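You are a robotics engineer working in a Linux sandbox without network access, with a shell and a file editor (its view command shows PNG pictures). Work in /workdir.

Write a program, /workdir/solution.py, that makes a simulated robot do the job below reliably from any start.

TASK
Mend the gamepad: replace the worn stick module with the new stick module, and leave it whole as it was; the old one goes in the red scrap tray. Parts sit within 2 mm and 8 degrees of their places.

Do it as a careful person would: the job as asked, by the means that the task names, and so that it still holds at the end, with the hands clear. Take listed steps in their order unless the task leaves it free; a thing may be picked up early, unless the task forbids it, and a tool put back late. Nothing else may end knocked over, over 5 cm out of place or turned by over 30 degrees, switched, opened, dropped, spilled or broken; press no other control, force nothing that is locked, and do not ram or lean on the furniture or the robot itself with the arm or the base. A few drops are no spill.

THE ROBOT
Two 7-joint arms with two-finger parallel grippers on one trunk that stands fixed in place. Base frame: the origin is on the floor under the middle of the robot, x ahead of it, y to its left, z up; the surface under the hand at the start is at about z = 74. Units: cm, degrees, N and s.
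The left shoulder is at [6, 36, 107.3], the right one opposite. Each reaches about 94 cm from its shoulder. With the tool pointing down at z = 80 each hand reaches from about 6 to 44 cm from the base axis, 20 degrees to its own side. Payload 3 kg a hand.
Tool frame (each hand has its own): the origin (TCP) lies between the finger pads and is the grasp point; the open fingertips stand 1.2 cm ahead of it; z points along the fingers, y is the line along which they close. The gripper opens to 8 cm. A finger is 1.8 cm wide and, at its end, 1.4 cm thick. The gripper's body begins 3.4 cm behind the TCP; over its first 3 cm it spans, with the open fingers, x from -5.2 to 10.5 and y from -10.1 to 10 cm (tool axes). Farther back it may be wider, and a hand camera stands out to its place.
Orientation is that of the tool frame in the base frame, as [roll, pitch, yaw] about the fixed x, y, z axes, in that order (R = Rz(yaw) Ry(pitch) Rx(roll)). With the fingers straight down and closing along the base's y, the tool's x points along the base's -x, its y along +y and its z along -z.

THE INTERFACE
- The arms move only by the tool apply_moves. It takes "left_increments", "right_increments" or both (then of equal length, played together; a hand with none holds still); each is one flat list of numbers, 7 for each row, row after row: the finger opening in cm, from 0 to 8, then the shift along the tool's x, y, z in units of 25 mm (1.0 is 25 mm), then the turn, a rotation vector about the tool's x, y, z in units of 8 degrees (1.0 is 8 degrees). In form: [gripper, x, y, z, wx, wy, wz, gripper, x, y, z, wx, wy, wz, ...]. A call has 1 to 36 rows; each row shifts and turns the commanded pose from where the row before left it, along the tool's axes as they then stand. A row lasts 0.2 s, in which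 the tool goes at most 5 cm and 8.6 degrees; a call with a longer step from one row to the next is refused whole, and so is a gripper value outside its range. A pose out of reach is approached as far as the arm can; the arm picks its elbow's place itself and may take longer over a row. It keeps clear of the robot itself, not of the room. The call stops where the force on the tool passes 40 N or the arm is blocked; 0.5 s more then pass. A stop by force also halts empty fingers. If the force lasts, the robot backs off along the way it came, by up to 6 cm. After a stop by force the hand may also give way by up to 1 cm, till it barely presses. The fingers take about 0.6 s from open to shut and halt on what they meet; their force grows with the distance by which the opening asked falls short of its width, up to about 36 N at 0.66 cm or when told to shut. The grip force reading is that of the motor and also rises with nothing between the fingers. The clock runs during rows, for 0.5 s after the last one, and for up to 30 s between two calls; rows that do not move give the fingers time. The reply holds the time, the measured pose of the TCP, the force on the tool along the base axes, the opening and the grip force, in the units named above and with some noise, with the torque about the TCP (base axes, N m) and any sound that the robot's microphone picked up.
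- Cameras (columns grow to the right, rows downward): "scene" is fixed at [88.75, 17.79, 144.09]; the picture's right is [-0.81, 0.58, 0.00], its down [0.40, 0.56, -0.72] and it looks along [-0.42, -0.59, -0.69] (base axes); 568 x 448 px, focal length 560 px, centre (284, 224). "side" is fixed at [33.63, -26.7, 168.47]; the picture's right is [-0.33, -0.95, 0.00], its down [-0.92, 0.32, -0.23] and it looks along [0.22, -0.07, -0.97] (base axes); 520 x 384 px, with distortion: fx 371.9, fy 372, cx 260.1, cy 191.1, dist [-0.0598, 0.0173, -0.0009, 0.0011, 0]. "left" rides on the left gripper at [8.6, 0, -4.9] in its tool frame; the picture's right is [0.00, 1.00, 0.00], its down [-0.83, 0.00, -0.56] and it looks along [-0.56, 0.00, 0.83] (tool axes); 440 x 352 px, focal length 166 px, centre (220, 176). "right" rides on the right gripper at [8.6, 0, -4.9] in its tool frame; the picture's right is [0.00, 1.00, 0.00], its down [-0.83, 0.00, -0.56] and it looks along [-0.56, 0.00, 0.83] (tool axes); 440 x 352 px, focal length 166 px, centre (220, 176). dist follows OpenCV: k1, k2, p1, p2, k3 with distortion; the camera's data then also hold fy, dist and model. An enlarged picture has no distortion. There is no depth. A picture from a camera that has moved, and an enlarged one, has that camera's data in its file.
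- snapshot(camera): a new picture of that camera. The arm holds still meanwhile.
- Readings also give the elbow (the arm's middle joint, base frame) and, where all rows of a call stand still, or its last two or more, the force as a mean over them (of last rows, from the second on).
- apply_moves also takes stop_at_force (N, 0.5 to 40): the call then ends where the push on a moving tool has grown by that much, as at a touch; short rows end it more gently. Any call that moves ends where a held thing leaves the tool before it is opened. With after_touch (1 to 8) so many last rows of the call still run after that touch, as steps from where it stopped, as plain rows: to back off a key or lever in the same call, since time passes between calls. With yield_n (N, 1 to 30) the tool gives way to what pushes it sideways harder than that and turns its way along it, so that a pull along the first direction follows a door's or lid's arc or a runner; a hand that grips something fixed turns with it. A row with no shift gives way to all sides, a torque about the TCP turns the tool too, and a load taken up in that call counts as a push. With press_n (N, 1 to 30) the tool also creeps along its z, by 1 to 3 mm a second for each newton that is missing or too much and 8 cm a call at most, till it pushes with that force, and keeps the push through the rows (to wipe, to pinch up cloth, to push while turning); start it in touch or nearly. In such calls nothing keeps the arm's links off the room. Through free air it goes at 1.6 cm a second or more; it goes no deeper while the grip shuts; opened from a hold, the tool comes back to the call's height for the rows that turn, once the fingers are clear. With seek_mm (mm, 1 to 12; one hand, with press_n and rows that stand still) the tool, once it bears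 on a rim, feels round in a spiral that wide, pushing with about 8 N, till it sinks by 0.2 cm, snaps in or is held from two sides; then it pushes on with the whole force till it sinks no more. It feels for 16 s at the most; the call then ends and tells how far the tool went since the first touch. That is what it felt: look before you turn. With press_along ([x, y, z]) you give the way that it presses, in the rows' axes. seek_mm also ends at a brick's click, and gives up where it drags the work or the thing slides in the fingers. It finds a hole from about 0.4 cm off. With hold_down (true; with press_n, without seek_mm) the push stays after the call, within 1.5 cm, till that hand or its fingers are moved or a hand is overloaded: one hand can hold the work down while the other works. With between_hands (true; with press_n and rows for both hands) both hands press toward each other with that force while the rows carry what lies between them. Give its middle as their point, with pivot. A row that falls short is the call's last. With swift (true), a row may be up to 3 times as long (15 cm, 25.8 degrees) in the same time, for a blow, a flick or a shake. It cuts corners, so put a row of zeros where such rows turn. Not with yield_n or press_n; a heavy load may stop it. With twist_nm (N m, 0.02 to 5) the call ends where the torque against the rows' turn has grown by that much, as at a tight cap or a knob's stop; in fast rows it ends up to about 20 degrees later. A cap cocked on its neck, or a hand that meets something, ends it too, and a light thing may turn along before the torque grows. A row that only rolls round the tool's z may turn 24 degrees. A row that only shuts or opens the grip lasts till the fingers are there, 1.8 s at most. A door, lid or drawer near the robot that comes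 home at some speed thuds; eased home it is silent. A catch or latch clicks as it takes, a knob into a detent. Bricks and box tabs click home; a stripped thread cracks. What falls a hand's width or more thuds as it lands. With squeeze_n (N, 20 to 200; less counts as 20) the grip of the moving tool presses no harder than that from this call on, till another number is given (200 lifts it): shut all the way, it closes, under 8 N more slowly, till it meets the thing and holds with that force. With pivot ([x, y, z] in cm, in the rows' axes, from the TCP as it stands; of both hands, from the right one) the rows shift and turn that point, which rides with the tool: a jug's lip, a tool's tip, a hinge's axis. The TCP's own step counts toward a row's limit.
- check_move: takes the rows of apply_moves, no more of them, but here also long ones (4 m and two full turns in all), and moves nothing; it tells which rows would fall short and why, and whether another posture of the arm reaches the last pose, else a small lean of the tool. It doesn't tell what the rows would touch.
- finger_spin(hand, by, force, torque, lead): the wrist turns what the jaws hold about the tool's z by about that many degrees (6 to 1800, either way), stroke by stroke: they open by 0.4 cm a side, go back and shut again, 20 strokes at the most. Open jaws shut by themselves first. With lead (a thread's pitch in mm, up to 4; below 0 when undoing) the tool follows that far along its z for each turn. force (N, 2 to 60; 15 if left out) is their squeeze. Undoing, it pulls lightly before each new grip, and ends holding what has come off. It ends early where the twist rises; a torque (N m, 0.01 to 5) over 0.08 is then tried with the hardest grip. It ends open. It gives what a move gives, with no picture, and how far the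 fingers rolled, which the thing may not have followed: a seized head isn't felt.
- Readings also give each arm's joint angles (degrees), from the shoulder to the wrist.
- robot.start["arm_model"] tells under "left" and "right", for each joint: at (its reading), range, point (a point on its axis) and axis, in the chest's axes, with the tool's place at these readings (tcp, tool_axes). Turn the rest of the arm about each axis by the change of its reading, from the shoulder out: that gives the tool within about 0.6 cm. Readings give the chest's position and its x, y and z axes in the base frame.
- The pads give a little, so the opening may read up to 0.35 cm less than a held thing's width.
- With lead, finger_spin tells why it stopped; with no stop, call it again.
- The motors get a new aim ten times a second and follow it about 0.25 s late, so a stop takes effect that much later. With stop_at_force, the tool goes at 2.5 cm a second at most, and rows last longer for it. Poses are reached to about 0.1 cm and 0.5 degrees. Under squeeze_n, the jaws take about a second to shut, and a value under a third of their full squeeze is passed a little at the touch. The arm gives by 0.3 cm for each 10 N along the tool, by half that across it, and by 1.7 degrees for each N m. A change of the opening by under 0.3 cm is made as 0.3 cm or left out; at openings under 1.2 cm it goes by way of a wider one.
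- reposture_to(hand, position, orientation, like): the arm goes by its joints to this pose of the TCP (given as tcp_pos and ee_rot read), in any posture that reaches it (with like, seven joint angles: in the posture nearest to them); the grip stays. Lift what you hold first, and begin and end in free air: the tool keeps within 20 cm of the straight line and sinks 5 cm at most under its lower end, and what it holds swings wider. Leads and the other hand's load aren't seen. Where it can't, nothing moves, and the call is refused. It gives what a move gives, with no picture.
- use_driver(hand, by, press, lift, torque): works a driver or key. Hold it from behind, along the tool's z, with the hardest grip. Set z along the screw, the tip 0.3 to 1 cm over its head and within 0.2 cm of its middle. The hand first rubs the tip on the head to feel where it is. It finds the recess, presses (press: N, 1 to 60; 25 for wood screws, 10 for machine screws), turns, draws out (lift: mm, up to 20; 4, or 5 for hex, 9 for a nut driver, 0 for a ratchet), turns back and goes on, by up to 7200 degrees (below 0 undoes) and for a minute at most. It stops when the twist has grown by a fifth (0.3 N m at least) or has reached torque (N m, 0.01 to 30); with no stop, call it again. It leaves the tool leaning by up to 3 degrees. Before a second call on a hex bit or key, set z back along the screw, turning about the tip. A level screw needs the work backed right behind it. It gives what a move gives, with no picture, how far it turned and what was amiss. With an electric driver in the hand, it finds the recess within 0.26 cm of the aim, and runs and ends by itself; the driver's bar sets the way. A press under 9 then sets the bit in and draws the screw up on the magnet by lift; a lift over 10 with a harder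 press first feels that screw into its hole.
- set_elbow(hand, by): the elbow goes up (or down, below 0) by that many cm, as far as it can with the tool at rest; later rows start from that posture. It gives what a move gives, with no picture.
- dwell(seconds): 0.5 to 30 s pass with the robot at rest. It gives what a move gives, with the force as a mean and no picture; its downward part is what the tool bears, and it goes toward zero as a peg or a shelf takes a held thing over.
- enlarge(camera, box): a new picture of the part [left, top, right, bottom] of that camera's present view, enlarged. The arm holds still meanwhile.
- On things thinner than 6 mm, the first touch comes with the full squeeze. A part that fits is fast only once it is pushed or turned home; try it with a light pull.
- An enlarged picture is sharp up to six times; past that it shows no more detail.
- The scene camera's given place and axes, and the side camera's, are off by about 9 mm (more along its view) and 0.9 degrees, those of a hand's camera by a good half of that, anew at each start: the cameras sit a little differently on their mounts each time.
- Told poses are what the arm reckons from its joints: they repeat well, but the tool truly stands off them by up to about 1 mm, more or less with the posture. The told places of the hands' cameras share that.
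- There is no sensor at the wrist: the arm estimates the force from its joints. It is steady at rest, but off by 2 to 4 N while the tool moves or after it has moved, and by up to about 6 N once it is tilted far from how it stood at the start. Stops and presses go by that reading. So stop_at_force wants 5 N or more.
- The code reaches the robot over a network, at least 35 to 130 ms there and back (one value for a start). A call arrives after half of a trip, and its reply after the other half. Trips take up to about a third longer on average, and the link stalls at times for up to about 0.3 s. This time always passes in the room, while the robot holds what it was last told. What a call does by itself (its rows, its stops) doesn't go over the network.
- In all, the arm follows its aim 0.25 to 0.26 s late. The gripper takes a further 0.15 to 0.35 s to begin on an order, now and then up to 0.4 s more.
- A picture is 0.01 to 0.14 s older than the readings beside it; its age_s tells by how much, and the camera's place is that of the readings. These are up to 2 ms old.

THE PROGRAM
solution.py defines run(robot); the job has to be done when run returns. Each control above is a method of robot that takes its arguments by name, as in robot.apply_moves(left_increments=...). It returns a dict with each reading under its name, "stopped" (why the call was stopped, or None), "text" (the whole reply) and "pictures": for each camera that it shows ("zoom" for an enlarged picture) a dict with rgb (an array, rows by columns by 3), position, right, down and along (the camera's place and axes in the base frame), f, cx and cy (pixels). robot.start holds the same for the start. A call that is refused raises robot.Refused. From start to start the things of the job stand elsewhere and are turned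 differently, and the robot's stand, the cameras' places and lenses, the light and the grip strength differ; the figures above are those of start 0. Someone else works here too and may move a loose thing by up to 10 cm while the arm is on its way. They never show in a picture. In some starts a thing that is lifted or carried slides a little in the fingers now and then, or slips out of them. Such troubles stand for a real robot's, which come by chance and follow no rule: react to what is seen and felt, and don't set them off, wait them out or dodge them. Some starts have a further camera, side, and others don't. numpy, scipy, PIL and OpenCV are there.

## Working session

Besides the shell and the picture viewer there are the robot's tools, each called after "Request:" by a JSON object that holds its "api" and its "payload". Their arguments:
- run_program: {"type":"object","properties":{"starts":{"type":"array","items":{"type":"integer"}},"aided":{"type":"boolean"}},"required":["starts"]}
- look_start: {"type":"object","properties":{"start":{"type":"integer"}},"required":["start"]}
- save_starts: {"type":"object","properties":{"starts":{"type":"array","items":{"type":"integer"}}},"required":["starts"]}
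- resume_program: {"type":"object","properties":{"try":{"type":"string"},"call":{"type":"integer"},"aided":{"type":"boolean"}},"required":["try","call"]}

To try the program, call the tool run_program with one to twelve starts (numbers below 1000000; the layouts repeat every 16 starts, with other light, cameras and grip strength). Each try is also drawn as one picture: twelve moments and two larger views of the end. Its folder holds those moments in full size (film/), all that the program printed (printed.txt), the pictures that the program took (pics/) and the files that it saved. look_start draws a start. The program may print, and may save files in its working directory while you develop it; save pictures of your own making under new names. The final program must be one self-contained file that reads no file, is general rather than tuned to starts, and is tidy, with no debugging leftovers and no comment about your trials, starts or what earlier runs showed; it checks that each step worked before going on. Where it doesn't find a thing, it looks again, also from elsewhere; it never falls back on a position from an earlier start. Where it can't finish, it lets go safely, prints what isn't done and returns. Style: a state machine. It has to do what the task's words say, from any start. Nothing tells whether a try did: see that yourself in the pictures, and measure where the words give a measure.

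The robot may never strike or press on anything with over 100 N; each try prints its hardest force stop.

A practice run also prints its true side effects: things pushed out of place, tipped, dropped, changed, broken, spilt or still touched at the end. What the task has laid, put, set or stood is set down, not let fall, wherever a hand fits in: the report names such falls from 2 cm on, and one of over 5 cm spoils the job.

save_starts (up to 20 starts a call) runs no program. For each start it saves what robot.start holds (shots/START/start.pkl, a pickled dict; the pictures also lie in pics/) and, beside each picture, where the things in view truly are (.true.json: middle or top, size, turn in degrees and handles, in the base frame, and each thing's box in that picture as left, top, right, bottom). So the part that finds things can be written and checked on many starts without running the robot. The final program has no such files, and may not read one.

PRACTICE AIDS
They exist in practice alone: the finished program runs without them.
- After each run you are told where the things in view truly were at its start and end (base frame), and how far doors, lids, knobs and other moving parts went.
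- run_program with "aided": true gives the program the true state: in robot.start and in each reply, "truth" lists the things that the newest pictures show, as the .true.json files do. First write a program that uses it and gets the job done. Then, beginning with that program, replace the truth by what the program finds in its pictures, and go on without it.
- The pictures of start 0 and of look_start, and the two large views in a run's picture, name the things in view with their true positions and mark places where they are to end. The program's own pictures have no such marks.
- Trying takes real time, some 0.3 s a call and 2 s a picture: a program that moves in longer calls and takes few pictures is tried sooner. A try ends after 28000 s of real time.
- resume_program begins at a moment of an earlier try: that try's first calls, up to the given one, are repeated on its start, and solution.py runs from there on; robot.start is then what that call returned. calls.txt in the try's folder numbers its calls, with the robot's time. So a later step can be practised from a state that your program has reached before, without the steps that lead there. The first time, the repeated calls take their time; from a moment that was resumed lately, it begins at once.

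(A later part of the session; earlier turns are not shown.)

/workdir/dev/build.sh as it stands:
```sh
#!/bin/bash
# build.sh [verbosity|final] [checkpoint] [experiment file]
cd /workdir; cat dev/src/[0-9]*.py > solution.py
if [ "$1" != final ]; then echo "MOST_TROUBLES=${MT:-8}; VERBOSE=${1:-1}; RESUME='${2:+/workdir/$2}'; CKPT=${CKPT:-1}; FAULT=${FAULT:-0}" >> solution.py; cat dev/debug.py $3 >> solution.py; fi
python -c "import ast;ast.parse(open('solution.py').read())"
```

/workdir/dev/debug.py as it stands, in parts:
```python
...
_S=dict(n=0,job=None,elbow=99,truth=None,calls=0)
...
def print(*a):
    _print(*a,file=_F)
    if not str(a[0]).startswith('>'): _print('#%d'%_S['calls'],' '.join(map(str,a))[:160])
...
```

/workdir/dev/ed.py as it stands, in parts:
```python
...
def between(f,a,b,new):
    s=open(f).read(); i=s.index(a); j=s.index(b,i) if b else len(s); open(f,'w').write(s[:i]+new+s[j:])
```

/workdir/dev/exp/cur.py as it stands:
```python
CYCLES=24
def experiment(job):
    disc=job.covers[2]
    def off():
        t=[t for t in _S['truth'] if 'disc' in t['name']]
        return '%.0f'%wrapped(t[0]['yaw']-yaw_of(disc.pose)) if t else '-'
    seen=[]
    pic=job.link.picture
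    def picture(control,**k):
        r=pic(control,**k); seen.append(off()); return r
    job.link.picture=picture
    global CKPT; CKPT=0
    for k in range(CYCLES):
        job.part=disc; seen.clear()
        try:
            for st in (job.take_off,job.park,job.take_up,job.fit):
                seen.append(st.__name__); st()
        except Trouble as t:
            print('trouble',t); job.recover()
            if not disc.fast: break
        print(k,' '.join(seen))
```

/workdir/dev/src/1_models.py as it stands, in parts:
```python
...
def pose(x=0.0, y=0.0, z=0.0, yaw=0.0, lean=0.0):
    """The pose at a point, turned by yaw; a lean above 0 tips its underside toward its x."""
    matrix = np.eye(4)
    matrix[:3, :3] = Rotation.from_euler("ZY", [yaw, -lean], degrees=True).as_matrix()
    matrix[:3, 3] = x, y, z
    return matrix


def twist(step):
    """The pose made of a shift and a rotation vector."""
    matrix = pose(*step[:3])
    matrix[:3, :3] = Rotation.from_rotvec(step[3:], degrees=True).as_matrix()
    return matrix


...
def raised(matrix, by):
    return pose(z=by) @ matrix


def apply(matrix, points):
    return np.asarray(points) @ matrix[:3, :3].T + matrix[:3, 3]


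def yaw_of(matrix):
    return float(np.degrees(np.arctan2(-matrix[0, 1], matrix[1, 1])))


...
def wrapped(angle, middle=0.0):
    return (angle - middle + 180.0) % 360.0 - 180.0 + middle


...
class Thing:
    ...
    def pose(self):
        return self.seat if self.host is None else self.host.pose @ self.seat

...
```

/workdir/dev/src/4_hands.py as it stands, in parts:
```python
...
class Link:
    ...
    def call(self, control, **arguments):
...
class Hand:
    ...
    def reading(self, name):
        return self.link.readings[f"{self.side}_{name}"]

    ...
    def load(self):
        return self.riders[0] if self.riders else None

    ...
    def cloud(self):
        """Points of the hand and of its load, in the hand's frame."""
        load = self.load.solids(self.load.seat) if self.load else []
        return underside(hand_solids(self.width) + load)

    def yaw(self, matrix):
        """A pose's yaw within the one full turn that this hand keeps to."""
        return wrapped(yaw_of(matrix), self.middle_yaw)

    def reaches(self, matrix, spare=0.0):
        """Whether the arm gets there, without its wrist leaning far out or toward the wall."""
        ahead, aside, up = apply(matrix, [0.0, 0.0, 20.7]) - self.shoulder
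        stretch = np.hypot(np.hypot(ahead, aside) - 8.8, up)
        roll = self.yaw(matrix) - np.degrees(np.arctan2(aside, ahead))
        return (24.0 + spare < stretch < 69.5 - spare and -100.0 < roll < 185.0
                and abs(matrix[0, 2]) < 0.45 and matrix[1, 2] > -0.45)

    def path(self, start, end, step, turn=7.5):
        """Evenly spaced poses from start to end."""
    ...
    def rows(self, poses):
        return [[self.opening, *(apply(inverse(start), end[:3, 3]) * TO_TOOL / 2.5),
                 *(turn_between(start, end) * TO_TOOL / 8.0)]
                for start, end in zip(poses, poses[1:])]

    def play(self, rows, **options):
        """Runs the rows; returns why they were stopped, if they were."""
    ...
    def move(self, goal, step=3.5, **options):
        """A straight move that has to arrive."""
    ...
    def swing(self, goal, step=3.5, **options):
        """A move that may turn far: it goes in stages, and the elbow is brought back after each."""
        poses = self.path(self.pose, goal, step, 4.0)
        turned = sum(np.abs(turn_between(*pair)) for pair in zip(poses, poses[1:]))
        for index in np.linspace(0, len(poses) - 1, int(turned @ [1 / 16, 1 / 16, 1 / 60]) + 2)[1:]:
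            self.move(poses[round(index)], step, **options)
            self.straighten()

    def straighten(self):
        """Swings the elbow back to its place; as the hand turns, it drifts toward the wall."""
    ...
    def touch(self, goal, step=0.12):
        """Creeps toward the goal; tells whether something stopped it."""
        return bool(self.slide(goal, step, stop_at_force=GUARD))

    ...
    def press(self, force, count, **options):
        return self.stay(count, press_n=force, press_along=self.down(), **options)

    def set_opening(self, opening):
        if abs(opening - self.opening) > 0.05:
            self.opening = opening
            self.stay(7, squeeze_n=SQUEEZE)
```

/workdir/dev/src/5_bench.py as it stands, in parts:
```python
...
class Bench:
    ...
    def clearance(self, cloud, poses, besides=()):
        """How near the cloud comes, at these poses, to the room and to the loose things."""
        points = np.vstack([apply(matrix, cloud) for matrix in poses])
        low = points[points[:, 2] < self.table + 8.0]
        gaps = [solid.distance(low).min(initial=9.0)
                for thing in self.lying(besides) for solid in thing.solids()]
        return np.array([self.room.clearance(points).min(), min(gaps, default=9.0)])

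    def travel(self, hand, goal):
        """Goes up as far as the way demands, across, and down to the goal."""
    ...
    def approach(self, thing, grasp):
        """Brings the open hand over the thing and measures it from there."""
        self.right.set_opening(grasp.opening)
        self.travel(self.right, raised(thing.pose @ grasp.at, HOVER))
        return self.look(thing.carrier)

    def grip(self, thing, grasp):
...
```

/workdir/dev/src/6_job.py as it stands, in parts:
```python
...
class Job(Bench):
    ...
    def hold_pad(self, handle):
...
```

Request:
{"api": "resume_program", "payload": {"try": "082_start94", "call": 166, "aided": true}}

```text
start 94: the program ran to its end; ended at 1409 s after 703 calls; force stops 0; side effects: none; picture: runs/099_start94/film.png
truly, at the start (base frame, cm): gamepad shell middle [72.4, -28.4, 75.9], turned -89.0 degrees; stick module middle [63.0, -12.0, 76.0], turned -93.0 degrees; faceplate middle [74.4, -28.4, 76.8], turned -89.0 degrees; thumb cap middle [73.4, -26.5, 78.1], turned -89.0 degrees; thumb cap middle [73.5, -30.3, 78.1], turned -89.0 degrees; direction disc middle [74.9, -23.6, 77.7], turned -89.0 degrees; red scrap tray top [56.4, -23.2, 74.4], turned 159.0 degrees; blue lead middle [46.2, 0.0, 74.3]; orange lead middle [46.2, 11.0, 74.3]; blue plug middle [57.4, 2.4, 74.6], turned -90.0 degrees; orange plug middle [57.4, 8.6, 74.5], turned -90.0 degrees; blue plug middle [57.4, -2.4, 74.6], turned -90.0 degrees; orange plug middle [57.4, 13.4, 74.5], turned -90.0 degrees; green plug middle [57.7, 19.6, 74.6], turned -90.0 degrees; green lead middle [46.2, 22.0, 74.3]; pink parts holder middle [63.0, -12.0, 74.5], turned -93.0 degrees
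truly, at the end (base frame, cm): gamepad shell middle [57.1, -37.8, 75.9], turned -78.0 degrees; stick module middle [63.0, -12.0, 76.0], turned -93.0 degrees; stick module middle [58.5, -39.5, 76.8], turned -78.0 degrees; faceplate middle [59.0, -37.4, 76.8], turned -78.0 degrees; thumb cap middle [46.6, -26.3, 74.9], turned -91.0 degrees; thumb cap middle [42.0, -40.4, 74.9], turned -91.0 degrees; direction disc middle [58.6, -32.6, 77.7], turned -114.0 degrees; worn stick module middle [57.8, -35.8, 76.8], turned -78.0 degrees; red scrap tray top [56.4, -23.2, 74.4], turned 159.0 degrees; red scrap tray middle [56.4, -23.2, 75.0], turned -21.0 degrees; pink parts holder middle [63.0, -12.0, 74.5], turned -93.0 degrees; blue plug middle [57.4, -2.4, 74.6], turned -90.0 degrees; gamepad leaflet middle [92.3, -31.8, 87.3], turned -88.0 degrees; blue lead middle [46.2, 0.0, 74.3]; blue plug middle [57.4, 2.4, 74.6], turned -90.0 degrees; lens brush middle [47.0, 44.0, 78.4], turned -90.0 degrees
#244 0 take_off -0 park -0 -0 take_up -0 fit -23 -23 -22
#262 trouble the direction disc did not come off
#271 1 take_off -22
#289 trouble the direction disc did not come off
#299 2 take_off -22
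#317 trouble the direction disc did not come off
#327 3 take_off -23
#344 trouble the direction disc did not come off
#353 4 take_off -24
#371 trouble the direction disc did not come off
#381 5 take_off -27
#398 trouble the direction disc did not come off
#408 6 take_off -29
#427 trouble the direction disc did not come off
#437 7 take_off -31
#456 trouble the direction disc did not come off
#466 8 take_off -33
#484 trouble the direction disc did not come off
#493 9 take_off -33
#511 trouble the direction disc did not come off
#522 10 take_off -34
#540 trouble the direction disc did not come off
#549 11 take_off -33
#567 trouble the direction disc did not come off
#577 12 take_off -33
#595 trouble the direction disc did not come off
#604 13 take_off -34
#622 trouble the direction disc did not come off
#631 14 take_off -35
#649 trouble the direction disc did not come off
#658 15 take_off -35
#676 trouble the direction disc did not come off
#685 16 take_off -35
#703 trouble the direction disc did not come off
#714 17 take_off -35
#732 trouble the direction disc did not come off
#741 18 take_off -35
#758 trouble the direction disc did not come off
#767 19 take_off -35
#785 trouble the direction disc did not come off
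#794 20 take_off -36
#810 trouble the direction disc did not come off
#820 21 take_off -36
#833 trouble the direction disc did not come off
#842 22 take_off -36
#860 trouble the direction disc did not come off
#869 23 take_off -35
```

```bash
cd /workdir && cat > dev/exp/e41.py <<'E'
def experiment(job):
    global CKPT; CKPT=0
    part=job.part; hand=job.right
    job.approach(part,part.off_grasp); job.grip(part,part.off_grasp)
    job.hold_pad(job.pad.pose@part.hold)
    gripped=hand.pose
    for k in range(2):
        job.link.sound=None; out=[]
        job.link.call('dwell',seconds=0.5); f0=hand.reading('force')[2]
        for i in range(16):
            hand.play(hand.rows([hand.pose,raised(hand.pose,0.11)]))
            out.append('%.2f:%.1f/%.0f'%(hand.pose[2,3]-gripped[2,3],hand.reading('force')[2]-f0,job.left.reading('force')[2]))
            if job.link.sound: break
        _print(k,job.link.sound,' '.join(out))
        if not job.link.sound: break
        job.link.sound=None
        hand.touch(raised(gripped,-0.05)); hand.press(PUSH,10); _print(job.link.sound)
        hand.move(gripped,0.1)
E
(echo "PUSH=20.0"; cat dev/exp/e41.py) > dev/exp/cur.py; dev/build.sh 2 runs/082_start94/ck_166.pkl dev/exp/cur.py
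```

```text
(no output)
```

Request:
{"api": "resume_program", "payload": {"try": "082_start94", "call": 166, "aided": true}}

```text
start 94: the program ran to its end; ended at 293 s after 47 calls; force stops 0; side effects: gp shell is still touched; gp cross is still touched; picture: runs/100_start94/film.png
truly, at the start (base frame, cm): gamepad shell middle [72.4, -28.4, 75.9], turned -89.0 degrees; stick module middle [63.0, -12.0, 76.0], turned -93.0 degrees; faceplate middle [74.4, -28.4, 76.8], turned -89.0 degrees; thumb cap middle [73.4, -26.5, 78.1], turned -89.0 degrees; thumb cap middle [73.5, -30.3, 78.1], turned -89.0 degrees; direction disc middle [74.9, -23.6, 77.7], turned -89.0 degrees; red scrap tray top [56.4, -23.2, 74.4], turned 159.0 degrees; blue lead middle [46.2, 0.0, 74.3]; orange lead middle [46.2, 11.0, 74.3]; blue plug middle [57.4, 2.4, 74.6], turned -90.0 degrees; orange plug middle [57.4, 8.6, 74.5], turned -90.0 degrees; blue plug middle [57.4, -2.4, 74.6], turned -90.0 degrees; orange plug middle [57.4, 13.4, 74.5], turned -90.0 degrees; green plug middle [57.7, 19.6, 74.6], turned -90.0 degrees; green lead middle [46.2, 22.0, 74.3]; pink parts holder middle [63.0, -12.0, 74.5], turned -93.0 degrees
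truly, at the end (base frame, cm): gamepad shell middle [53.0, -38.7, 76.2], turned -90.0 degrees; stick module middle [63.0, -12.0, 76.0], turned -93.0 degrees; stick module middle [54.0, -40.6, 77.2], turned -90.0 degrees; faceplate middle [54.9, -38.7, 77.3], turned -90.0 degrees; thumb cap middle [46.6, -26.3, 74.9], turned -91.0 degrees; thumb cap middle [42.0, -40.4, 74.9], turned -91.0 degrees; direction disc middle [55.4, -33.9, 78.2], turned -91.0 degrees; worn stick module middle [54.0, -36.8, 77.2], turned -90.0 degrees; red scrap tray top [56.4, -23.2, 74.4], turned 159.0 degrees; red scrap tray middle [56.4, -23.2, 75.0], turned -21.0 degrees; pink parts holder middle [63.0, -12.0, 74.5], turned -93.0 degrees; blue plug middle [57.4, -2.4, 74.6], turned -90.0 degrees; blue lead middle [46.2, 0.0, 74.3]; gamepad leaflet middle [92.3, -31.8, 87.3], turned -88.0 degrees; blue plug middle [57.4, 2.4, 74.6], turned -90.0 degrees; orange plug middle [57.4, 8.6, 74.5], turned -90.0 degrees
0 pop 0.15:-0.5/26
snap
1 None -0.02:-2.8/25 -0.02:-5.2/25 -0.02:-7.9/25 -0.02:-10.7/26 -0.02:-13.2/25 -0.02:-16.0/26 -0.02:-18.4/25 -0.02:-21.1/26 -0.01:-23.7/26 -0.01:-26.3/26 0.03:-28.1/26 0.12:-28.9/26 0.15:-29.6/26 0.28:-32.0/27 0.42:-33.1/26 0.55:-33.6/26
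```

```bash
cd /workdir && cat runs/075_start1001/printed.txt | cut -c1-220 | head -20; sed -n 500,535p runs/075_start1001/calls.txt | tr '\n' ';'; cat > solution.py <<'E'
def run(robot):
    s=robot.start
    print([l[:200] for l in s['text'].split('\n') if l.startswith(('right_tcp','right_ee','right_j','right_el','right_force','stopped'))])
    robot.snapshot(camera='scene')
E
```

```text
fit: the faceplate did not find its seat
park: the faceplate has slipped
rescue: the right hand was stopped in row 2 (right hand): the arm was blocked (forearm on something outside); the commanded pose is now the measured one
rescue: the right hand was stopped in row 2 (right hand): the arm was blocked (forearm on something outside); the commanded pose is now the measured one
recover: the right hand was stopped in row 2 (right hand): the arm was blocked; the commanded pose is now the measured one
rescue: the right hand was stopped in row 2 (right hand): the arm was blocked (forearm on something outside); the commanded pose is now the measured one
rescue: the right hand was stopped in row 2 (right hand): the arm was blocked (forearm on something outside); the commanded pose is now the measured one
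rescue: the right hand was stopped in row 2 (right hand): the arm was blocked (forearm on something outside); the commanded pose is now the measured one
rescue: the right hand was stopped in row 2 (right hand): the arm was blocked (forearm on something outside); the commanded pose is now the measured one
recover: the right hand was stopped in row 2 (right hand): the arm was blocked; the commanded pose is now the measured one
rescue: the right hand was stopped in row 2 (right hand): the arm was blocked (forearm on something outside); the commanded pose is now the measured one
recover: the right hand was stopped in row 2 (right hand): the arm was blocked (forearm on something outside); the commanded pose is now the measured one
rescue: the right hand was stopped in row 2 (right hand): the arm was blocked (forearm on something outside); the commanded pose is now the measured one
recover: the right hand was stopped in row 2 (right hand): the arm was blocked (forearm on something outside); the commanded pose is now the measured one
recover: the right hand was stopped in row 1 (right hand): the arm was blocked (forearm on something outside); the commanded pose is now the measured one
recover: the right hand was stopped in row 2 (right hand): the arm was blocked (forearm on something outside); the commanded pose is now the measured one
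recover: the right hand was stopped in row 2 (right hand): the arm was blocked (forearm on something outside); the commanded pose is now the measured one
recover: the right hand was stopped in row 2 (right hand): the arm was blocked (forearm on something outside); the commanded pose is now the measured one
recover: the right hand was stopped in row 2 (right hand): the arm was blocked (forearm on something outside); the commanded pose is now the measured one
recover: the right hand was stopped in row 1 (right hand): the arm was blocked (forearm on something outside); the commanded pose is now the measured one
500 719.0 s reposture_to;501 720.1 s dwell;502 720.2 s enlarge;503 722.1 s apply_moves;504 723.1 s reposture_to;505 724.8 s apply_moves;506 725.9 s dwell;507 726.0 s enlarge;508 727.7 s apply_moves;509 728.7 s reposture_to;510 730.4 s apply_moves;511 731.5 s dwell;512 731.5 s enlarge;513 737.0 s apply_moves;514 738.4 s apply_moves;515 739.6 s apply_moves;516 740.6 s reposture_to;517 741.6 s apply_moves;518 742.7 s reposture_to;519 744.3 s apply_moves;520 745.4 s reposture_to;521 746.4 s apply_moves;522 748.5 s dwell;523 749.8 s apply_moves;524 755.7 s reposture_to;525 758.1 s apply_moves;526 759.3 s apply_moves;527 761.2 s reposture_to;528 762.7 s apply_moves;529 764.1 s apply_moves;530 765.0 s reposture_to;531 766.3 s apply_moves;532 767.4 s reposture_to;533 768.7 s apply_moves;534 769.8 s reposture_to;535 771.1 s apply_moves;
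```

Request:
{"api": "resume_program", "payload": {"try": "075_start1001", "call": 521, "aided": true}}

```text
start 1001: the program ran to its end; ended at 746 s after 1 calls; force stops 0; side effects: none; picture: runs/101_start1001/film.png
truly, at the start (base frame, cm): gamepad shell middle [53.7, -44.4, 75.9], turned -80.0 degrees; stick module middle [63.0, -28.7, 76.0], turned -98.0 degrees; faceplate middle [55.6, -44.0, 76.8], turned -80.0 degrees; thumb cap middle [54.4, -42.3, 78.1], turned -80.0 degrees; thumb cap middle [55.1, -46.0, 78.1], turned -80.0 degrees; direction disc middle [55.4, -39.2, 77.7], turned -80.0 degrees; red scrap tray top [48.2, -21.3, 74.4], turned -87.0 degrees; wiring chart middle [79.4, 11.5, 92.8], turned -90.0 degrees; blue plug middle [47.4, -2.6, 74.6], turned -90.0 degrees; orange plug middle [47.4, 3.6, 74.5], turned -90.0 degrees; blue plug middle [47.5, -7.4, 74.6], turned -90.0 degrees; orange plug middle [47.4, 8.4, 74.5], turned -90.0 degrees; green plug middle [47.7, 14.6, 74.6], turned -90.0 degrees; blue lead middle [36.2, -5.0, 74.3]; red scrap tray middle [48.2, -21.3, 75.0], turned 93.0 degrees; orange lead middle [36.2, 6.0, 74.3]
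truly, at the end (base frame, cm): gamepad shell middle [48.9, -41.0, 75.9], turned -93.0 degrees; stick module middle [50.1, -39.2, 76.8], turned -92.0 degrees; stick module middle [49.9, -43.0, 76.8], turned -93.0 degrees; faceplate middle [42.6, -46.0, 76.2], turned -59.0 degrees; thumb cap middle [41.7, -40.5, 74.9], turned -94.0 degrees; thumb cap middle [59.2, -50.4, 74.9], turned -92.0 degrees; direction disc middle [62.4, -43.8, 74.4], turned 177.0 degrees; worn stick module middle [48.3, -21.2, 75.8], turned -123.0 degrees; red scrap tray top [48.2, -21.3, 74.4], turned -87.0 degrees; red scrap tray middle [48.2, -21.3, 75.0], turned 93.0 degrees; pink parts holder middle [63.0, -28.7, 74.5], turned -98.0 degrees; lens brush middle [37.0, 39.0, 78.4], turned -90.0 degrees; small spray bottle middle [44.0, 39.5, 79.3], turned -90.0 degrees; green lead middle [36.2, 17.0, 74.3]; gamepad leaflet middle [79.5, -37.0, 87.3], turned -91.0 degrees; green plug middle [47.7, 19.4, 74.6], turned -90.0 degrees
['right_tcp_pos: [42.22, -49.66, 80.81]', 'right_ee_rot: [-157.6, -3.8, -58.1]', 'right_force: [-2.0, -1.2, -0.9]', 'right_joint angles: [-89.1, 28.1, 67.2, 161.1, 45.9, -11.6, -197.0]', 'right_elbow: [13.9, -53.61, 133.7]', 'stopped in row 2 (right hand): the arm was blocked (forearm on something outside); the commanded pose is now the measured one']
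```

```bash
cd /workdir && grep -n "^> " runs/076_start1001/log.txt | cut -c1-50 | tail -22 | tr '\n' ';'; cat dev/exp/e31.py; python - <<'E'
import pickle,glob
s=pickle.load(open(glob.glob('shots/*/start.pkl')[0],'rb'))
for j in s['arm_model']['right']['joints'] if 'joints' in s['arm_model']['right'] else [s['arm_model']['right']]: print(j)
E
```

```text
392:> choose new module #413 t594 elb 23;398:> take_up faceplate #420 t603 elb 23;418:> recover faceplate #438 t626 elb 23;422:> choose faceplate #442 t633 elb 23;423:> seek faceplate #442 t633 elb 23;469:> choose faceplate #484 t685 elb 23;479:> take_up faceplate #495 t699 elb 23;498:> fit faceplate #514 t724 elb 23;516:> choose faceplate #534 t750 elb 23;524:> take_up direction disc #543 t762 elb 23;542:> fit direction disc #561 t787 elb 23;562:> choose direction disc #582 t811 elb 23;567:> take_up left cap #588 t819 elb 23;584:> fit left cap #605 t841 elb 23;602:> choose left cap #624 t864 elb 23;608:> take_up right cap #631 t872 elb 23;623:> fit right cap #646 t893 elb 23;639:> choose right cap #663 t914 elb 23;645:> return_pad right cap #670 t923 elb 23;668:> choose right cap #694 t953 elb 23;674:> inspect right cap #701 t961 elb 23;685:> withdraw right cap #713 t976 elb 23;def experiment(job):
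    h=job.right; job.take_up()
    at=pose(*SPOT)@inverse(job.plate.seat)
    job.travel(h,raised(at,3)); h.move(at,0.5)
    job.lose(job.plate); h.set_opening(7.5); h.move(raised(h.pose,5)); truth(job,'faceplate','cap')
    job.part=None
    def fit(self): raise SystemExit
    Job.fit=fit
    job.clear_hands=job.choose
    try: job.run()
    except SystemExit: pass
    _print('end; elbow gap %.0f'%_S['elbow'])
{'at': [10.76, -57.54, -30.4, 164.55, -26.84, 71.14, 2.56], 'range': [[-164.0, 164.0], [-99.0, 99.0], [-164.0, 164.0], [6.0, 174.0], [-164.0, 164.0], [-33.0, 179.0], [-209.0, 119.0]], 'point': [[6.0, -36.0, 0.0], [6.0, -36.0, 0.0], [-20.19, -40.98, 16.96], [-15.66, -44.37, 22.96], [23.18, -46.35, 17.51], [23.18, -46.35, 17.51], [31.97, -45.96, 6.81]], 'axis': [[0.0, 0.0, 1.0], [-0.1867, 0.9824, 0.0], [-0.8289, -0.1575, 0.5367], [0.1058, 0.8981, 0.4269], [0.9453, 0.0424, -0.3234], [-0.0449, 0.999, -0.0003], [-0.0002, -0.0003, -1.0]], 'slides': [False, False, False, False, False, False, False], 'tcp': [31.97, -45.96, -3.19], 'tool_axes': [[-1.0, -0.0003, 0.0002], [-0.0003, 1.0, -0.0003], [-0.0002, -0.0003, -1.0]]}
```

```bash
cd /workdir && cat > dev/exp/e42.py <<'E'
def experiment(job):
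    global CKPT; CKPT=0
    h=job.right; h.set_opening(6.3)
    def show(tag): _print(tag,np.round(h.reading('joint angles')).astype(int),np.round(h.reading('elbow')).astype(int))
    up=pose(42.2,-49.7,83.0,-58.0)
    job.travel(h,up); show('up')
    for a in (4,8,12,16,20,24,28,32):
        h.move(up@twist([0,0,0,-a,0,0])); show('%d %s'%(a,h.pose[:3,2].round(2)))
        h.straighten(); show('   ')
        if h.reading('elbow')[1]-job.room.wall<15: break
E
dev/build.sh 2 runs/076_start1001/ck_420.pkl dev/exp/e42.py
```

```text
(no output)
```

Request:
{"api": "resume_program", "payload": {"try": "076_start1001", "call": 420, "aided": true}}

```text
start 1001: the program ran to its end; ended at 623 s after 18 calls; force stops 0; side effects: none; picture: runs/102_start1001/film.png
truly, at the start (base frame, cm): gamepad shell middle [53.7, -44.4, 75.9], turned -80.0 degrees; stick module middle [63.0, -28.7, 76.0], turned -98.0 degrees; faceplate middle [55.6, -44.0, 76.8], turned -80.0 degrees; thumb cap middle [54.4, -42.3, 78.1], turned -80.0 degrees; thumb cap middle [55.1, -46.0, 78.1], turned -80.0 degrees; direction disc middle [55.4, -39.2, 77.7], turned -80.0 degrees; red scrap tray top [48.2, -21.3, 74.4], turned -87.0 degrees; wiring chart middle [79.4, 11.5, 92.8], turned -90.0 degrees; blue plug middle [47.4, -2.6, 74.6], turned -90.0 degrees; orange plug middle [47.4, 3.6, 74.5], turned -90.0 degrees; blue plug middle [47.5, -7.4, 74.6], turned -90.0 degrees; orange plug middle [47.4, 8.4, 74.5], turned -90.0 degrees; green plug middle [47.7, 14.6, 74.6], turned -90.0 degrees; blue lead middle [36.2, -5.0, 74.3]; red scrap tray middle [48.2, -21.3, 75.0], turned 93.0 degrees; orange lead middle [36.2, 6.0, 74.3]
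truly, at the end (base frame, cm): gamepad shell middle [49.4, -40.9, 75.9], turned -93.0 degrees; stick module middle [50.6, -39.0, 76.8], turned -92.0 degrees; stick module middle [50.4, -42.8, 76.8], turned -93.0 degrees; faceplate middle [35.9, -21.6, 74.6], turned -48.0 degrees; thumb cap middle [41.3, -40.7, 74.9], turned -107.0 degrees; thumb cap middle [59.2, -50.3, 74.9], turned -92.0 degrees; direction disc middle [62.4, -43.8, 74.4], turned 177.0 degrees; worn stick module middle [48.3, -21.2, 75.8], turned -123.0 degrees; red scrap tray top [48.2, -21.3, 74.4], turned -87.0 degrees; red scrap tray middle [48.2, -21.3, 75.0], turned 93.0 degrees; pink parts holder middle [63.0, -28.7, 74.5], turned -98.0 degrees; lens brush middle [37.0, 39.0, 78.4], turned -90.0 degrees; small spray bottle middle [44.0, 39.5, 79.3], turned -90.0 degrees; green lead middle [36.2, 17.0, 74.3]; gamepad leaflet middle [79.5, -37.0, 87.3], turned -91.0 degrees; green plug middle [47.7, 19.4, 74.6], turned -90.0 degrees
up [-20   5   0 158  -1  16  38] [ 16 -40 138]
4 [0.06 0.03 1.  ] [-19   5  -2 157  -8  21  44] [ 16 -40 138]
    [-19   5  -2 157  -8  21  44] [ 16 -40 138]
8 [0.12 0.08 0.99] [-17   6  -4 155 -15  25  52] [ 17 -40 138]
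    [-17   6  -4 155 -15  25  52] [ 17 -40 138]
12 [0.18 0.11 0.98] [-16   6  -4 153 -18  30  55] [ 17 -40 138]
    [-16   6  -4 153 -18  30  55] [ 17 -40 138]
16 [0.23 0.15 0.96] [-14   8  -4 151 -22  34  59] [ 18 -40 138]
    [-14   8  -4 151 -22  34  59] [ 18 -40 138]
20 [0.29 0.18 0.94] [-13   9  -4 149 -23  38  62] [ 18 -39 137]
    [-13   9  -4 149 -23  38  62] [ 18 -39 137]
24 [0.34 0.21 0.91] [-12  10  -4 147 -25  43  64] [ 19 -39 137]
    [-12  10  -4 147 -25  43  64] [ 19 -39 137]
28 [0.4  0.24 0.88] [-11  12  -4 144 -26  48  65] [ 20 -39 137]
    [-11  12  -4 144 -26  48  65] [ 20 -39 137]
32 [0.45 0.29 0.85] [ -9  13  -4 142 -28  52  67] [ 21 -39 136]
    [ -9  13  -4 142 -28  52  67] [ 21 -39 136]
```

```bash
cd /workdir && cat > dev/wrist.py <<'E'
import re,glob,numpy as np
from scipy.spatial.transform import Rotation
exec(open('dev/src/1_models.py').read())
np.set_printoptions(precision=1,suppress=True,linewidth=200)
rows=[]
for f in sorted(glob.glob('runs/0[5-9]*/log.txt')):
    st=''
    for l in open(f):
        if l.startswith('> '): st=l.split()[1]
        m=re.match(r'\s+#\d+ r \[(.*?)\] \[(.*?)\] F .* E \[(.*?)\] \[(.*?)\]',l)
        if m:
            p,r=(np.array(m[k].split(','),float) for k in (1,2)); e,q=(np.array(m[k].split(),float) for k in (3,4))
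            M=pose(*p); M[:3,:3]=Rotation.from_euler('xyz',r,degrees=True).as_matrix()*[-1,1,-1]
            rows.append((f,st,M,e,q))
print(len(rows))
def model(M):
    ahead,aside,up=apply(M,[0,0,20.7])-[6,-36,107.3]
    out=np.hypot(ahead,aside)-8.8; d=np.hypot(out,up); az=np.degrees(np.arctan2(aside,ahead))
    fore=np.degrees(np.arctan2(up,out)-np.arccos(np.clip((475+d*d)/(78.6*d),-1,1)))+78
    v=pose(yaw=-az)[:3,:3]@M[:3,2]
    a,s=np.degrees(np.arcsin(v[:2]))
    roll=wrapped(yaw_of(M),45)-az
    return fore+a,s,np.degrees(np.arctan2(s,fore+a)),roll,d
if __name__=='__main__':
    X=np.array([[*model(M),*q,e[1]] for f,st,M,e,q in rows]); S=np.array([r[1] for r in rows])
    ok=np.abs(X[:,5]+X[:,7]*0)<999
    print('q5 err',np.percentile(X[:,9]+X[:,2],[1,5,50,95,99]))
    print('q7 err',np.percentile(X[:,11]+X[:,3]-X[:,2],[1,5,50,95,99]), np.percentile(X[:,11]+X[:,3],[1,5,50,95,99]))
    for st in sorted(set(S)):
        k=S==st
        print('%-11s'%st,k.sum(),'bend',np.percentile(X[k,0],[0,1,50]),'tw',np.percentile(X[k,2],[0,1,99,100]),'roll',np.percentile(X[k,3],[0,100]),'roll-tw',np.percentile(X[k,3]-X[k,2],[0,100]),'q7',np.percentile(X[k,11],[0,100]),'elb',X[k,12].min())
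E
python dev/wrist.py
```

```text
2050
q5 err [-8.8 -4.3  3.6 12.9 19.2]
q7 err [-19.3 -11.2  -2.3   7.4  16.6] [-40.8 -28.2  -4.4   6.4   9.6]
            3 bend [65.2 65.2 65.3] tw [0.1 0.1 0.2 0.2] roll [-5.5 -5.4] roll-tw [-5.7 -5.5] q7 [-2.  1.] elb -34.0
calibrate   65 bend [ 4.4  5.2 47.3] tw [-3.4 -1.6 11.4 15.2] roll [-26.3 151.3] roll-tw [-25.7 151.4] q7 [-156.   28.] elb -39.0
choose      240 bend [ 7.7  9.8 50.5] tw [-62.7 -37.1  17.9  18.1] roll [-26.7 174.5] roll-tw [-26.2 174.7] q7 [-180.   24.] elb -40.0
drag        11 bend [-24.3 -24.   16.6] tw [-163.1 -162.2   -0.3   -0. ] roll [ 19.1 166.2] roll-tw [ 56.9 190.1] q7 [-166.  -57.] elb -38.0
feel_table  25 bend [-2.1 -1.8 30.6] tw [-177.1 -176.4    1.8    2.1] roll [-39.6   3.4] roll-tw [-28.8 180.5] q7 [-8. 36.] elb -37.0
fit         284 bend [ 8.4 10.8 20. ] tw [-2.9 -2.2  2.5  3.1] roll [  5.1 157.3] roll-tw [  4.8 158.4] q7 [-159.   -8.] elb -41.0
inspect     28 bend [23.  23.1 42. ] tw [-0.5 -0.5 11.9 11.9] roll [-8.6 81.9] roll-tw [-8.7 82.2] q7 [-86.   7.] elb -37.0
move_pad    36 bend [10.3 10.3 20.5] tw [-3.  -3.  16.3 16.5] roll [-25.9 109.5] roll-tw [-25.9 110.2] q7 [-114.   20.] elb -38.0
park        99 bend [ 1.4  1.5 29. ] tw [-73.5 -73.1  34.1  35.1] roll [-18.8 127.7] roll-tw [-18.7 181.2] q7 [-163.   13.] elb -41.0
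recover     51 bend [ 0.2  3.7 43. ] tw [-20.6 -20.6  12.1  23.4] roll [ 79.7 144.9] roll-tw [ 78.9 159.7] q7 [-158.  -84.] elb -39.0
rescue      47 bend [-0.7 -0.7 19.7] tw [-167.3 -167.2   85.7   86.2] roll [  4.1 154.5] roll-tw [-12.3 277.7] q7 [-167.   -9.] elb -37.0
return_pad  59 bend [ 9.9 10.  16.5] tw [-1.8 -1.5 15.3 16.6] roll [-26.9 108.5] roll-tw [-26.9 109.6] q7 [-114.   23.] elb -40.0
scrap       43 bend [10.  10.  22.9] tw [-63.4 -63.4   0.3   0.5] roll [ -9.  137.4] roll-tw [ -9.  160.2] q7 [-155.    1.] elb -38.0
seek        142 bend [-17.    5.9  40.9] tw [-145.9  -38.6   57.3   80.4] roll [-42.2 174.7] roll-tw [-42.4 181.5] q7 [-176.   33.] elb -40.0
survey      9 bend [77.9 77.9 81.4] tw [-10.9 -10.9   0.1   0.1] roll [-39.7   0.1] roll-tw [-29.    0.2] q7 [-2. 36.] elb -38.0
take_off    507 bend [15.1 16.1 41.4] tw [-46.4 -44.1  16.9  17.9] roll [ 59.1 145.2] roll-tw [ 43.6 160.1] q7 [-158.  -54.] elb -39.0
take_up     387 bend [-2.2 -1.8 28.8] tw [-178.4 -172.3  170.6  177.2] roll [-19.4 157.5] roll-tw [-69.8 329.5] q7 [-160.   15.] elb -44.0
tell_worn   9 bend [17.3 17.5 32.1] tw [-0.6 -0.5 14.4 14.5] roll [69.1 94.4] roll-tw [57.  94.7] q7 [-96. -63.] elb -38.0
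withdraw    5 bend [46.8 46.9 48.7] tw [-0.1 -0.1  0.3  0.3] roll [ 65.1 168.2] roll-tw [ 65. 168.] q7 [-169.  -66.] elb -38.0
```

```bash
cd /workdir && cat dev/ed.py && python - <<'E'
exec(open('dev/ed.py').read())
between(H,'    def reaches(self','    def path(self','''    def reaches(self, matrix, spare=0.0):
        """Whether the arm gets there with its elbow in place and its last joint within range."""
        ahead, aside, up = apply(matrix, [0.0, 0.0, 20.7]) - self.shoulder
        out, heading = np.hypot(ahead, aside) - 8.8, np.degrees(np.arctan2(aside, ahead))
        stretch = np.hypot(out, up)
        if not 24.0 + spare < stretch < 69.5 - spare:
            return False
        # A sideways lean turns the forearm, the more so the straighter the wrist is.
        forearm = 78.0 + np.degrees(np.arctan2(up, out) - np.arccos(6.0 / stretch + stretch / 78.6))
        outward, sideways = np.degrees(np.arcsin(apply(pose(yaw=-heading), matrix[:3, 2])[:2]))
        turned = np.degrees(np.arctan2(sideways, max(forearm + outward, 10.0)))
        return (-100.0 < self.yaw(matrix) - heading - turned < 185.0
                and abs(matrix[0, 2]) < 0.45 and matrix[1, 2] > -0.45)

''')
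E
sed -n '/def reaches/,/def path/p' dev/src/4_hands.py
cat > dev/exp/e43.py <<'E'
def experiment(job):
    global CKPT,VERBOSE; CKPT=0; VERBOSE=0
    h=job.right; h.set_opening(4.0); rng=np.random.default_rng(SEED)
    def model(M):
        ahead,aside,up=apply(M,[0,0,20.7])-[6,-36,107.3]
        out=np.hypot(ahead,aside)-8.8; d=np.hypot(out,up); az=np.degrees(np.arctan2(aside,ahead))
        fore=np.degrees(np.arctan2(up,out)-np.arccos(np.clip((475+d*d)/(78.6*d),-1,1)))+78
        a,s=np.degrees(np.arcsin((pose(yaw=-az)[:3,:3]@M[:3,2])[:2]))
        return fore+a,s,wrapped(yaw_of(M),45)-az,d
    F=open('samples.txt','w',buffering=1); n=0; cloud=h.cloud()
    while n<N:
        up=pose(rng.uniform(34,70),rng.uniform(-46,-12),83.0,rng.uniform(-130,200))
        t,d=rng.uniform(15,48),rng.uniform(0,6.283)
        at=up@twist([0,0,0,t*np.cos(d),t*np.sin(d),0]); up=pose(*at[:3,3],yaw_of(at))
        b,s,roll,st=model(at); tw=np.degrees(np.arctan2(s,max(b,10)))
        if not(24<st<69.5 and -100<roll-tw<185 and h.reaches(up)) or apply(at,cloud)[:,1].min()<-53 or (job.clearance(cloud,[at,up])-[1.5,1]).min()<0: continue
        if b>25 and rng.random()<0.7: continue
        n+=1; res='ok'
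        try:
            job.travel(h,up); _S['elbow']=99
            h.swing(at); q=h.reading('joint angles'); e1=_S['elbow']+job.room.wall; _S['elbow']=99
            h.swing(up); e2=_S['elbow']+job.room.wall
        except Trouble as tr:
            res=str(tr)[-60:].replace(' ','_'); q=h.reading('joint angles'); e1=e2=_S['elbow']+job.room.wall
            job.link.robot.reposture_to(hand='right',position=[50,-30,100],orientation=[180,0,-135],like=[10,5,0,130,0,45,-40]); job.link.call('dwell',seconds=0.5)
        _print(*np.round([*at[:2,3],*at[:2,2]*100,b,s,roll,tw,st,e1,e2,*q]).astype(int),int(h.reaches(at)),res,file=F)
E
(echo "SEED=1;N=150"; cat dev/exp/e43.py) > dev/exp/cur.py; dev/build.sh 0 runs/076_start1001/ck_420.pkl dev/exp/cur.py
```

```text
M='dev/src/1_models.py'; V='dev/src/2_vision.py'; R='dev/src/3_room.py'; H='dev/src/4_hands.py'; B='dev/src/5_bench.py'; J='dev/src/6_job.py'; D='dev/debug.py'
def sub(f,old,new):
    s=open(f).read(); assert s.count(old)==1,(f,old,s.count(old)); open(f,'w').write(s.replace(old,new))
def between(f,a,b,new):
    s=open(f).read(); i=s.index(a); j=s.index(b,i) if b else len(s); open(f,'w').write(s[:i]+new+s[j:])
    def reaches(self, matrix, spare=0.0):
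        """Whether the arm gets there with its elbow in place and its last joint within range."""
        ahead, aside, up = apply(matrix, [0.0, 0.0, 20.7]) - self.shoulder
        out, heading = np.hypot(ahead, aside) - 8.8, np.degrees(np.arctan2(aside, ahead))
        stretch = np.hypot(out, up)
        if not 24.0 + spare < stretch < 69.5 - spare:
            return False
        # A sideways lean turns the forearm, the more so the straighter the wrist is.
        forearm = 78.0 + np.degrees(np.arctan2(up, out) - np.arccos(6.0 / stretch + stretch / 78.6))
        outward, sideways = np.degrees(np.arcsin(apply(pose(yaw=-heading), matrix[:3, 2])[:2]))
        turned = np.degrees(np.arctan2(sideways, max(forearm + outward, 10.0)))
        return (-100.0 < self.yaw(matrix) - heading - turned < 185.0
                and abs(matrix[0, 2]) < 0.45 and matrix[1, 2] > -0.45)

    def path(self, start, end, step, turn=7.5):
```

Request:
{"api": "resume_program", "payload": {"try": "076_start1001", "call": 420, "aided": true}}

```text
start 1001: the program ran to its end; ended at 2618 s after 1695 calls; force stops 0; side effects: none; picture: runs/103_start1001/film.png
truly, at the start (base frame, cm): gamepad shell middle [53.7, -44.4, 75.9], turned -80.0 degrees; stick module middle [63.0, -28.7, 76.0], turned -98.0 degrees; faceplate middle [55.6, -44.0, 76.8], turned -80.0 degrees; thumb cap middle [54.4, -42.3, 78.1], turned -80.0 degrees; thumb cap middle [55.1, -46.0, 78.1], turned -80.0 degrees; direction disc middle [55.4, -39.2, 77.7], turned -80.0 degrees; red scrap tray top [48.2, -21.3, 74.4], turned -87.0 degrees; wiring chart middle [79.4, 11.5, 92.8], turned -90.0 degrees; blue plug middle [47.4, -2.6, 74.6], turned -90.0 degrees; orange plug middle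 [47.4, 3.6, 74.5], turned -90.0 degrees; blue plug middle [47.5, -7.4, 74.6], turned -90.0 degrees; orange plug middle [47.4, 8.4, 74.5], turned -90.0 degrees; green plug middle [47.7, 14.6, 74.6], turned -90.0 degrees; blue lead middle [36.2, -5.0, 74.3]; red scrap tray middle [48.2, -21.3, 75.0], turned 93.0 degrees; orange lead middle [36.2, 6.0, 74.3]
truly, at the end (base frame, cm): gamepad shell middle [49.4, -40.9, 75.9], turned -93.0 degrees; faceplate middle [35.9, -21.6, 74.6], turned -48.0 degrees; thumb cap middle [59.2, -50.3, 74.9], turned -92.0 degrees; direction disc middle [62.4, -43.8, 74.4], turned 177.0 degrees; worn stick module middle [48.3, -21.2, 75.8], turned -124.0 degrees; red scrap tray top [48.2, -21.3, 74.4], turned -88.0 degrees; red scrap tray middle [48.2, -21.3, 75.0], turned 92.0 degrees; blue plug middle [47.5, -7.4, 74.6], turned -90.0 degrees; blue lead middle [36.2, -5.0, 74.3]; blue plug middle [47.4, -2.6, 74.6], turned -90.0 degrees; orange plug middle [47.4, 3.6, 74.5], turned -90.0 degrees; orange lead middle [36.2, 6.0, 74.3]; orange plug middle [47.4, 8.4, 74.5], turned -90.0 degrees; pink parts holder middle [63.0, -28.7, 74.5], turned -98.0 degrees; green plug middle [47.7, 14.6, 74.6], turned -90.0 degrees; lens brush middle [37.0, 39.0, 78.4], turned -90.0 degrees
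```

```bash
cd /workdir && echo "x y zx zy bend s roll tw st | e1 e2 | q... | accepted res"; awk '{m=($10<$11)?$10:$11; if (m<=-42 || $NF!="ok") print}' runs/103_start1001/samples.txt | sort -k5 -n; awk '{n[$19]++} END{for(k in n) print k,n[k]}' runs/103_start1001/samples.txt; echo; awk '$5<5' runs/103_start1001/samples.txt | sort -k6 -n | cut -d' ' -f1-11,16-20
```

```text
x y zx zy bend s roll tw st | e1 e2 | q... | accepted res
53 -26 -68 -24 -46 -8 147 -38 26 -38 -38 -14 25 24 156 0 -33 -144 0 the_right_hand_fell_short
55 -25 -72 -19 -46 -2 40 -10 28 -32 -32 14 24 -1 152 -1 -32 -47 0 the_right_hand_fell_short
57 -26 -71 -17 -44 -2 94 -12 30 -35 -35 6 26 5 150 0 -33 -94 0 the_right_hand_fell_short
50 -26 -62 -9 -36 4 140 20 25 -32 -32 23 20 -9 160 2 -33 -134 0 the_right_hand_fell_short
53 -37 -64 -2 -36 -3 -26 -18 26 -39 -39 -14 22 11 158 0 -33 30 0 the_right_hand_fell_short
59 -40 -66 9 -32 3 152 17 32 -37 -37 2 28 -5 147 2 -32 -147 0 the_right_hand_fell_short
51 -34 -56 -10 -28 -6 44 -29 26 -40 -40 -18 21 18 160 -1 -32 -52 0 the_right_hand_fell_short
58 -24 -52 -31 -22 -14 77 -54 34 -43 -30 26 22 -9 130 130 14 -199 0 ok
48 -30 -47 9 -19 11 152 48 25 -41 -42 10 12 -8 145 -134 6 -28 0 ok
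54 -25 -43 -19 -14 -6 -56 -31 32 -42 -34 -12 22 24 152 7 -20 49 1 ok
50 -32 -40 -14 -13 -7 101 -35 27 -46 -36 -27 17 29 161 1 -20 -105 1 ok
0 49
1 101

58 -27 -27 -67 2 -44 -81 -77 39 -35 -33 88 43 3 0 ok
48 -19 -31 -61 -18 -35 61 -74 29 -31 -30 112 34 -157 0 ok
43 -18 -7 -58 -2 -34 -80 -74 28 -31 -30 89 32 4 0 ok
54 -32 -40 -39 -9 -26 -86 -69 32 -36 -32 101 23 -3 1 ok
46 -37 -36 -28 -9 -20 108 -64 25 -37 -36 103 16 -196 1 ok
59 -39 -62 -23 -24 -20 59 -64 34 -41 -35 128 22 -179 0 ok
60 -31 -50 -32 -15 -20 -31 -63 36 -39 -32 112 19 -60 0 ok
46 -30 -32 -29 -10 -17 30 -59 25 -35 -34 105 13 -117 1 ok
49 -36 -30 -25 -2 -17 -33 -59 29 -36 -35 86 14 -36 1 ok
63 -37 -60 -23 -20 -17 -44 -60 38 -40 -34 123 16 -61 0 ok
47 -27 -23 -26 -2 -14 48 -54 28 -33 -33 85 12 -117 1 ok
58 -24 -52 -31 -22 -14 77 -54 34 -43 -30 130 14 -199 0 ok
53 -26 -68 -24 -46 -8 147 -38 26 -38 -38 0 -33 -144 0 the_right_hand_fell_short
50 -32 -40 -14 -13 -7 101 -35 27 -46 -36 1 -20 -105 1 ok
48 -20 -25 -19 -2 -6 -84 -32 30 -32 -30 78 2 18 1 ok
51 -34 -56 -10 -28 -6 44 -29 26 -40 -40 -1 -32 -52 0 the_right_hand_fell_short
54 -25 -43 -19 -14 -6 -56 -31 32 -42 -34 7 -20 49 1 ok
61 -26 -46 -14 -10 -4 37 -23 38 -36 -33 11 -15 -52 0 ok
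53 -37 -64 -2 -36 -3 -26 -18 26 -39 -39 0 -33 30 0 the_right_hand_fell_short
55 -25 -72 -19 -46 -2 40 -10 28 -32 -32 -1 -32 -47 0 the_right_hand_fell_short
56 -34 -42 -4 -9 -2 11 -9 33 -37 -35 6 -14 -17 1 ok
57 -26 -71 -17 -44 -2 94 -12 30 -35 -35 0 -33 -94 0 the_right_hand_fell_short
61 -20 -45 -16 -9 -2 91 -13 39 -32 -29 12 -13 -104 0 ok
56 -33 -27 -3 4 -1 164 -4 36 -34 -34 11 1 -172 1 ok
61 -26 -50 -8 -13 0 -64 3 37 -33 -32 10 -18 58 0 ok
47 -24 -30 -5 -4 3 49 15 28 -32 -32 -7 -9 -44 1 ok
49 -32 -29 2 -3 3 95 15 29 -34 -35 -6 -7 -88 1 ok
58 -22 -56 -11 -21 3 60 18 34 -29 -29 10 -27 -71 0 ok
59 -40 -66 9 -32 3 152 17 32 -37 -37 2 -32 -147 0 the_right_hand_fell_short
60 -32 -39 2 -3 3 175 19 38 -32 -32 6 -7 -179 1 ok
62 -42 -46 9 -8 3 -50 17 39 -36 -35 15 -12 42 0 ok
50 -26 -62 -9 -36 4 140 20 25 -32 -32 2 -33 -134 0 the_right_hand_fell_short
51 -36 -45 9 -16 6 106 33 28 -34 -35 14 -23 -113 0 ok
47 -37 -42 13 -16 9 115 42 24 -36 -36 16 -23 -121 1 ok
52 -31 -54 6 -22 9 -54 43 28 -32 -32 17 -30 47 0 ok
47 -30 -45 7 -17 10 -53 44 24 -34 -33 18 -24 44 1 ok
48 -30 -47 9 -19 11 152 48 25 -41 -42 -134 6 -28 0 ok
43 -23 -24 12 4 12 120 50 27 -33 -33 -64 10 -69 1 ok
43 -37 -25 19 -2 12 -40 51 24 -38 -37 -84 8 108 1 ok
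48 -35 -31 17 -5 12 93 51 27 -37 -38 -92 7 -14 1 ok
55 -33 -39 18 -5 14 -3 55 33 -33 -37 -84 0 76 1 ok
46 -42 -17 27 3 15 17 57 28 -39 -39 -70 13 37 1 ok
53 -31 -48 15 -15 15 18 56 29 -32 -33 8 -21 -23 0 ok
37 -14 -34 7 0 17 5 59 26 -30 -31 -80 13 56 1 ok
59 -42 -39 29 -5 17 -9 59 37 -35 -38 4 -9 8 1 ok
48 -37 -31 28 -4 19 90 62 27 -37 -37 -91 13 -12 1 ok
53 -20 -63 7 -24 20 -8 63 30 -29 -29 22 -30 -8 0 ok
54 -27 -43 23 -5 21 12 64 33 -33 -35 -92 16 61 1 ok
44 -26 -38 24 -4 22 111 66 26 -34 -34 -92 17 -34 1 ok
54 -45 -49 39 -22 22 130 65 30 -37 -38 23 -27 -136 0 ok
42 -43 -12 42 4 25 13 68 25 -38 -38 -76 24 46 1 ok
49 -28 -43 28 -8 25 -31 68 28 -34 -35 -98 19 109 1 ok
50 -41 -31 39 -4 25 -8 68 30 -38 -39 -91 18 80 1 ok
49 -20 -43 33 3 31 67 72 33 -30 -32 -79 26 2 1 ok
58 -40 -54 45 -20 31 151 72 34 -36 -40 -116 26 -56 0 ok
55 -31 -59 35 -19 32 116 73 32 -34 -36 -116 28 -12 0 ok
48 -40 -54 48 -29 34 133 74 25 -39 -39 -124 33 -25 0 ok
42 -18 -45 36 4 35 36 74 29 -31 -31 -80 32 32 0 ok
59 -34 -55 45 -13 36 31 74 36 -34 -38 -107 29 60 0 ok
46 -30 -38 48 -1 37 167 75 28 -34 -35 -87 33 -102 1 ok
48 -44 -36 63 -13 43 113 77 28 -39 -39 -103 39 -28 1 ok
49 -30 -44 58 -1 46 100 78 31 -34 -35 -88 41 -29 1 ok
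```

```bash
cd /workdir && python - <<'E'
exec(open('dev/ed.py').read())
between(H,'    def reaches(self','    def path(self','''    def reaches(self, matrix, spare=0.0):
        """Whether the arm gets there with its joints in range and clear of the wall.

        A sideways lean turns the forearm, the more so the straighter the wrist is. If the wrist is
        bent backward, a slight one swings the elbow out instead.
        """
        ahead, aside, up = apply(matrix, [0.0, 0.0, 20.7]) - self.shoulder
        out, heading = np.hypot(ahead, aside) - 8.8, np.degrees(np.arctan2(aside, ahead))
        stretch = np.hypot(out, up)
        if not 24.0 + spare < stretch < 69.5 - spare or max(matrix[0, 2], -matrix[1, 2]) > 0.45:
            return False
        forearm = 78.0 + np.degrees(np.arctan2(up, out) - np.arccos(6.0 / stretch + stretch / 78.6))
        outward, sideways = np.degrees(np.arcsin(apply(pose(yaw=-heading), matrix[:3, 2])[:2]))
        bend = forearm + outward
        roll = self.yaw(matrix) - heading - np.degrees(np.arctan2(sideways, max(bend, 10.0)))
        return -100.0 < roll < 185.0 and bend > (-10.0 if -16.0 < sideways < -3.0 else -20.0)

''')
E
(echo "SPOT=(43.0,-46.0,76.8,-59)"; cat dev/exp/e31.py) > dev/exp/cur.py; MT=4 dev/build.sh 2 runs/076_start1001/ck_495.pkl dev/exp/cur.py
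```

```text
(no output)
```

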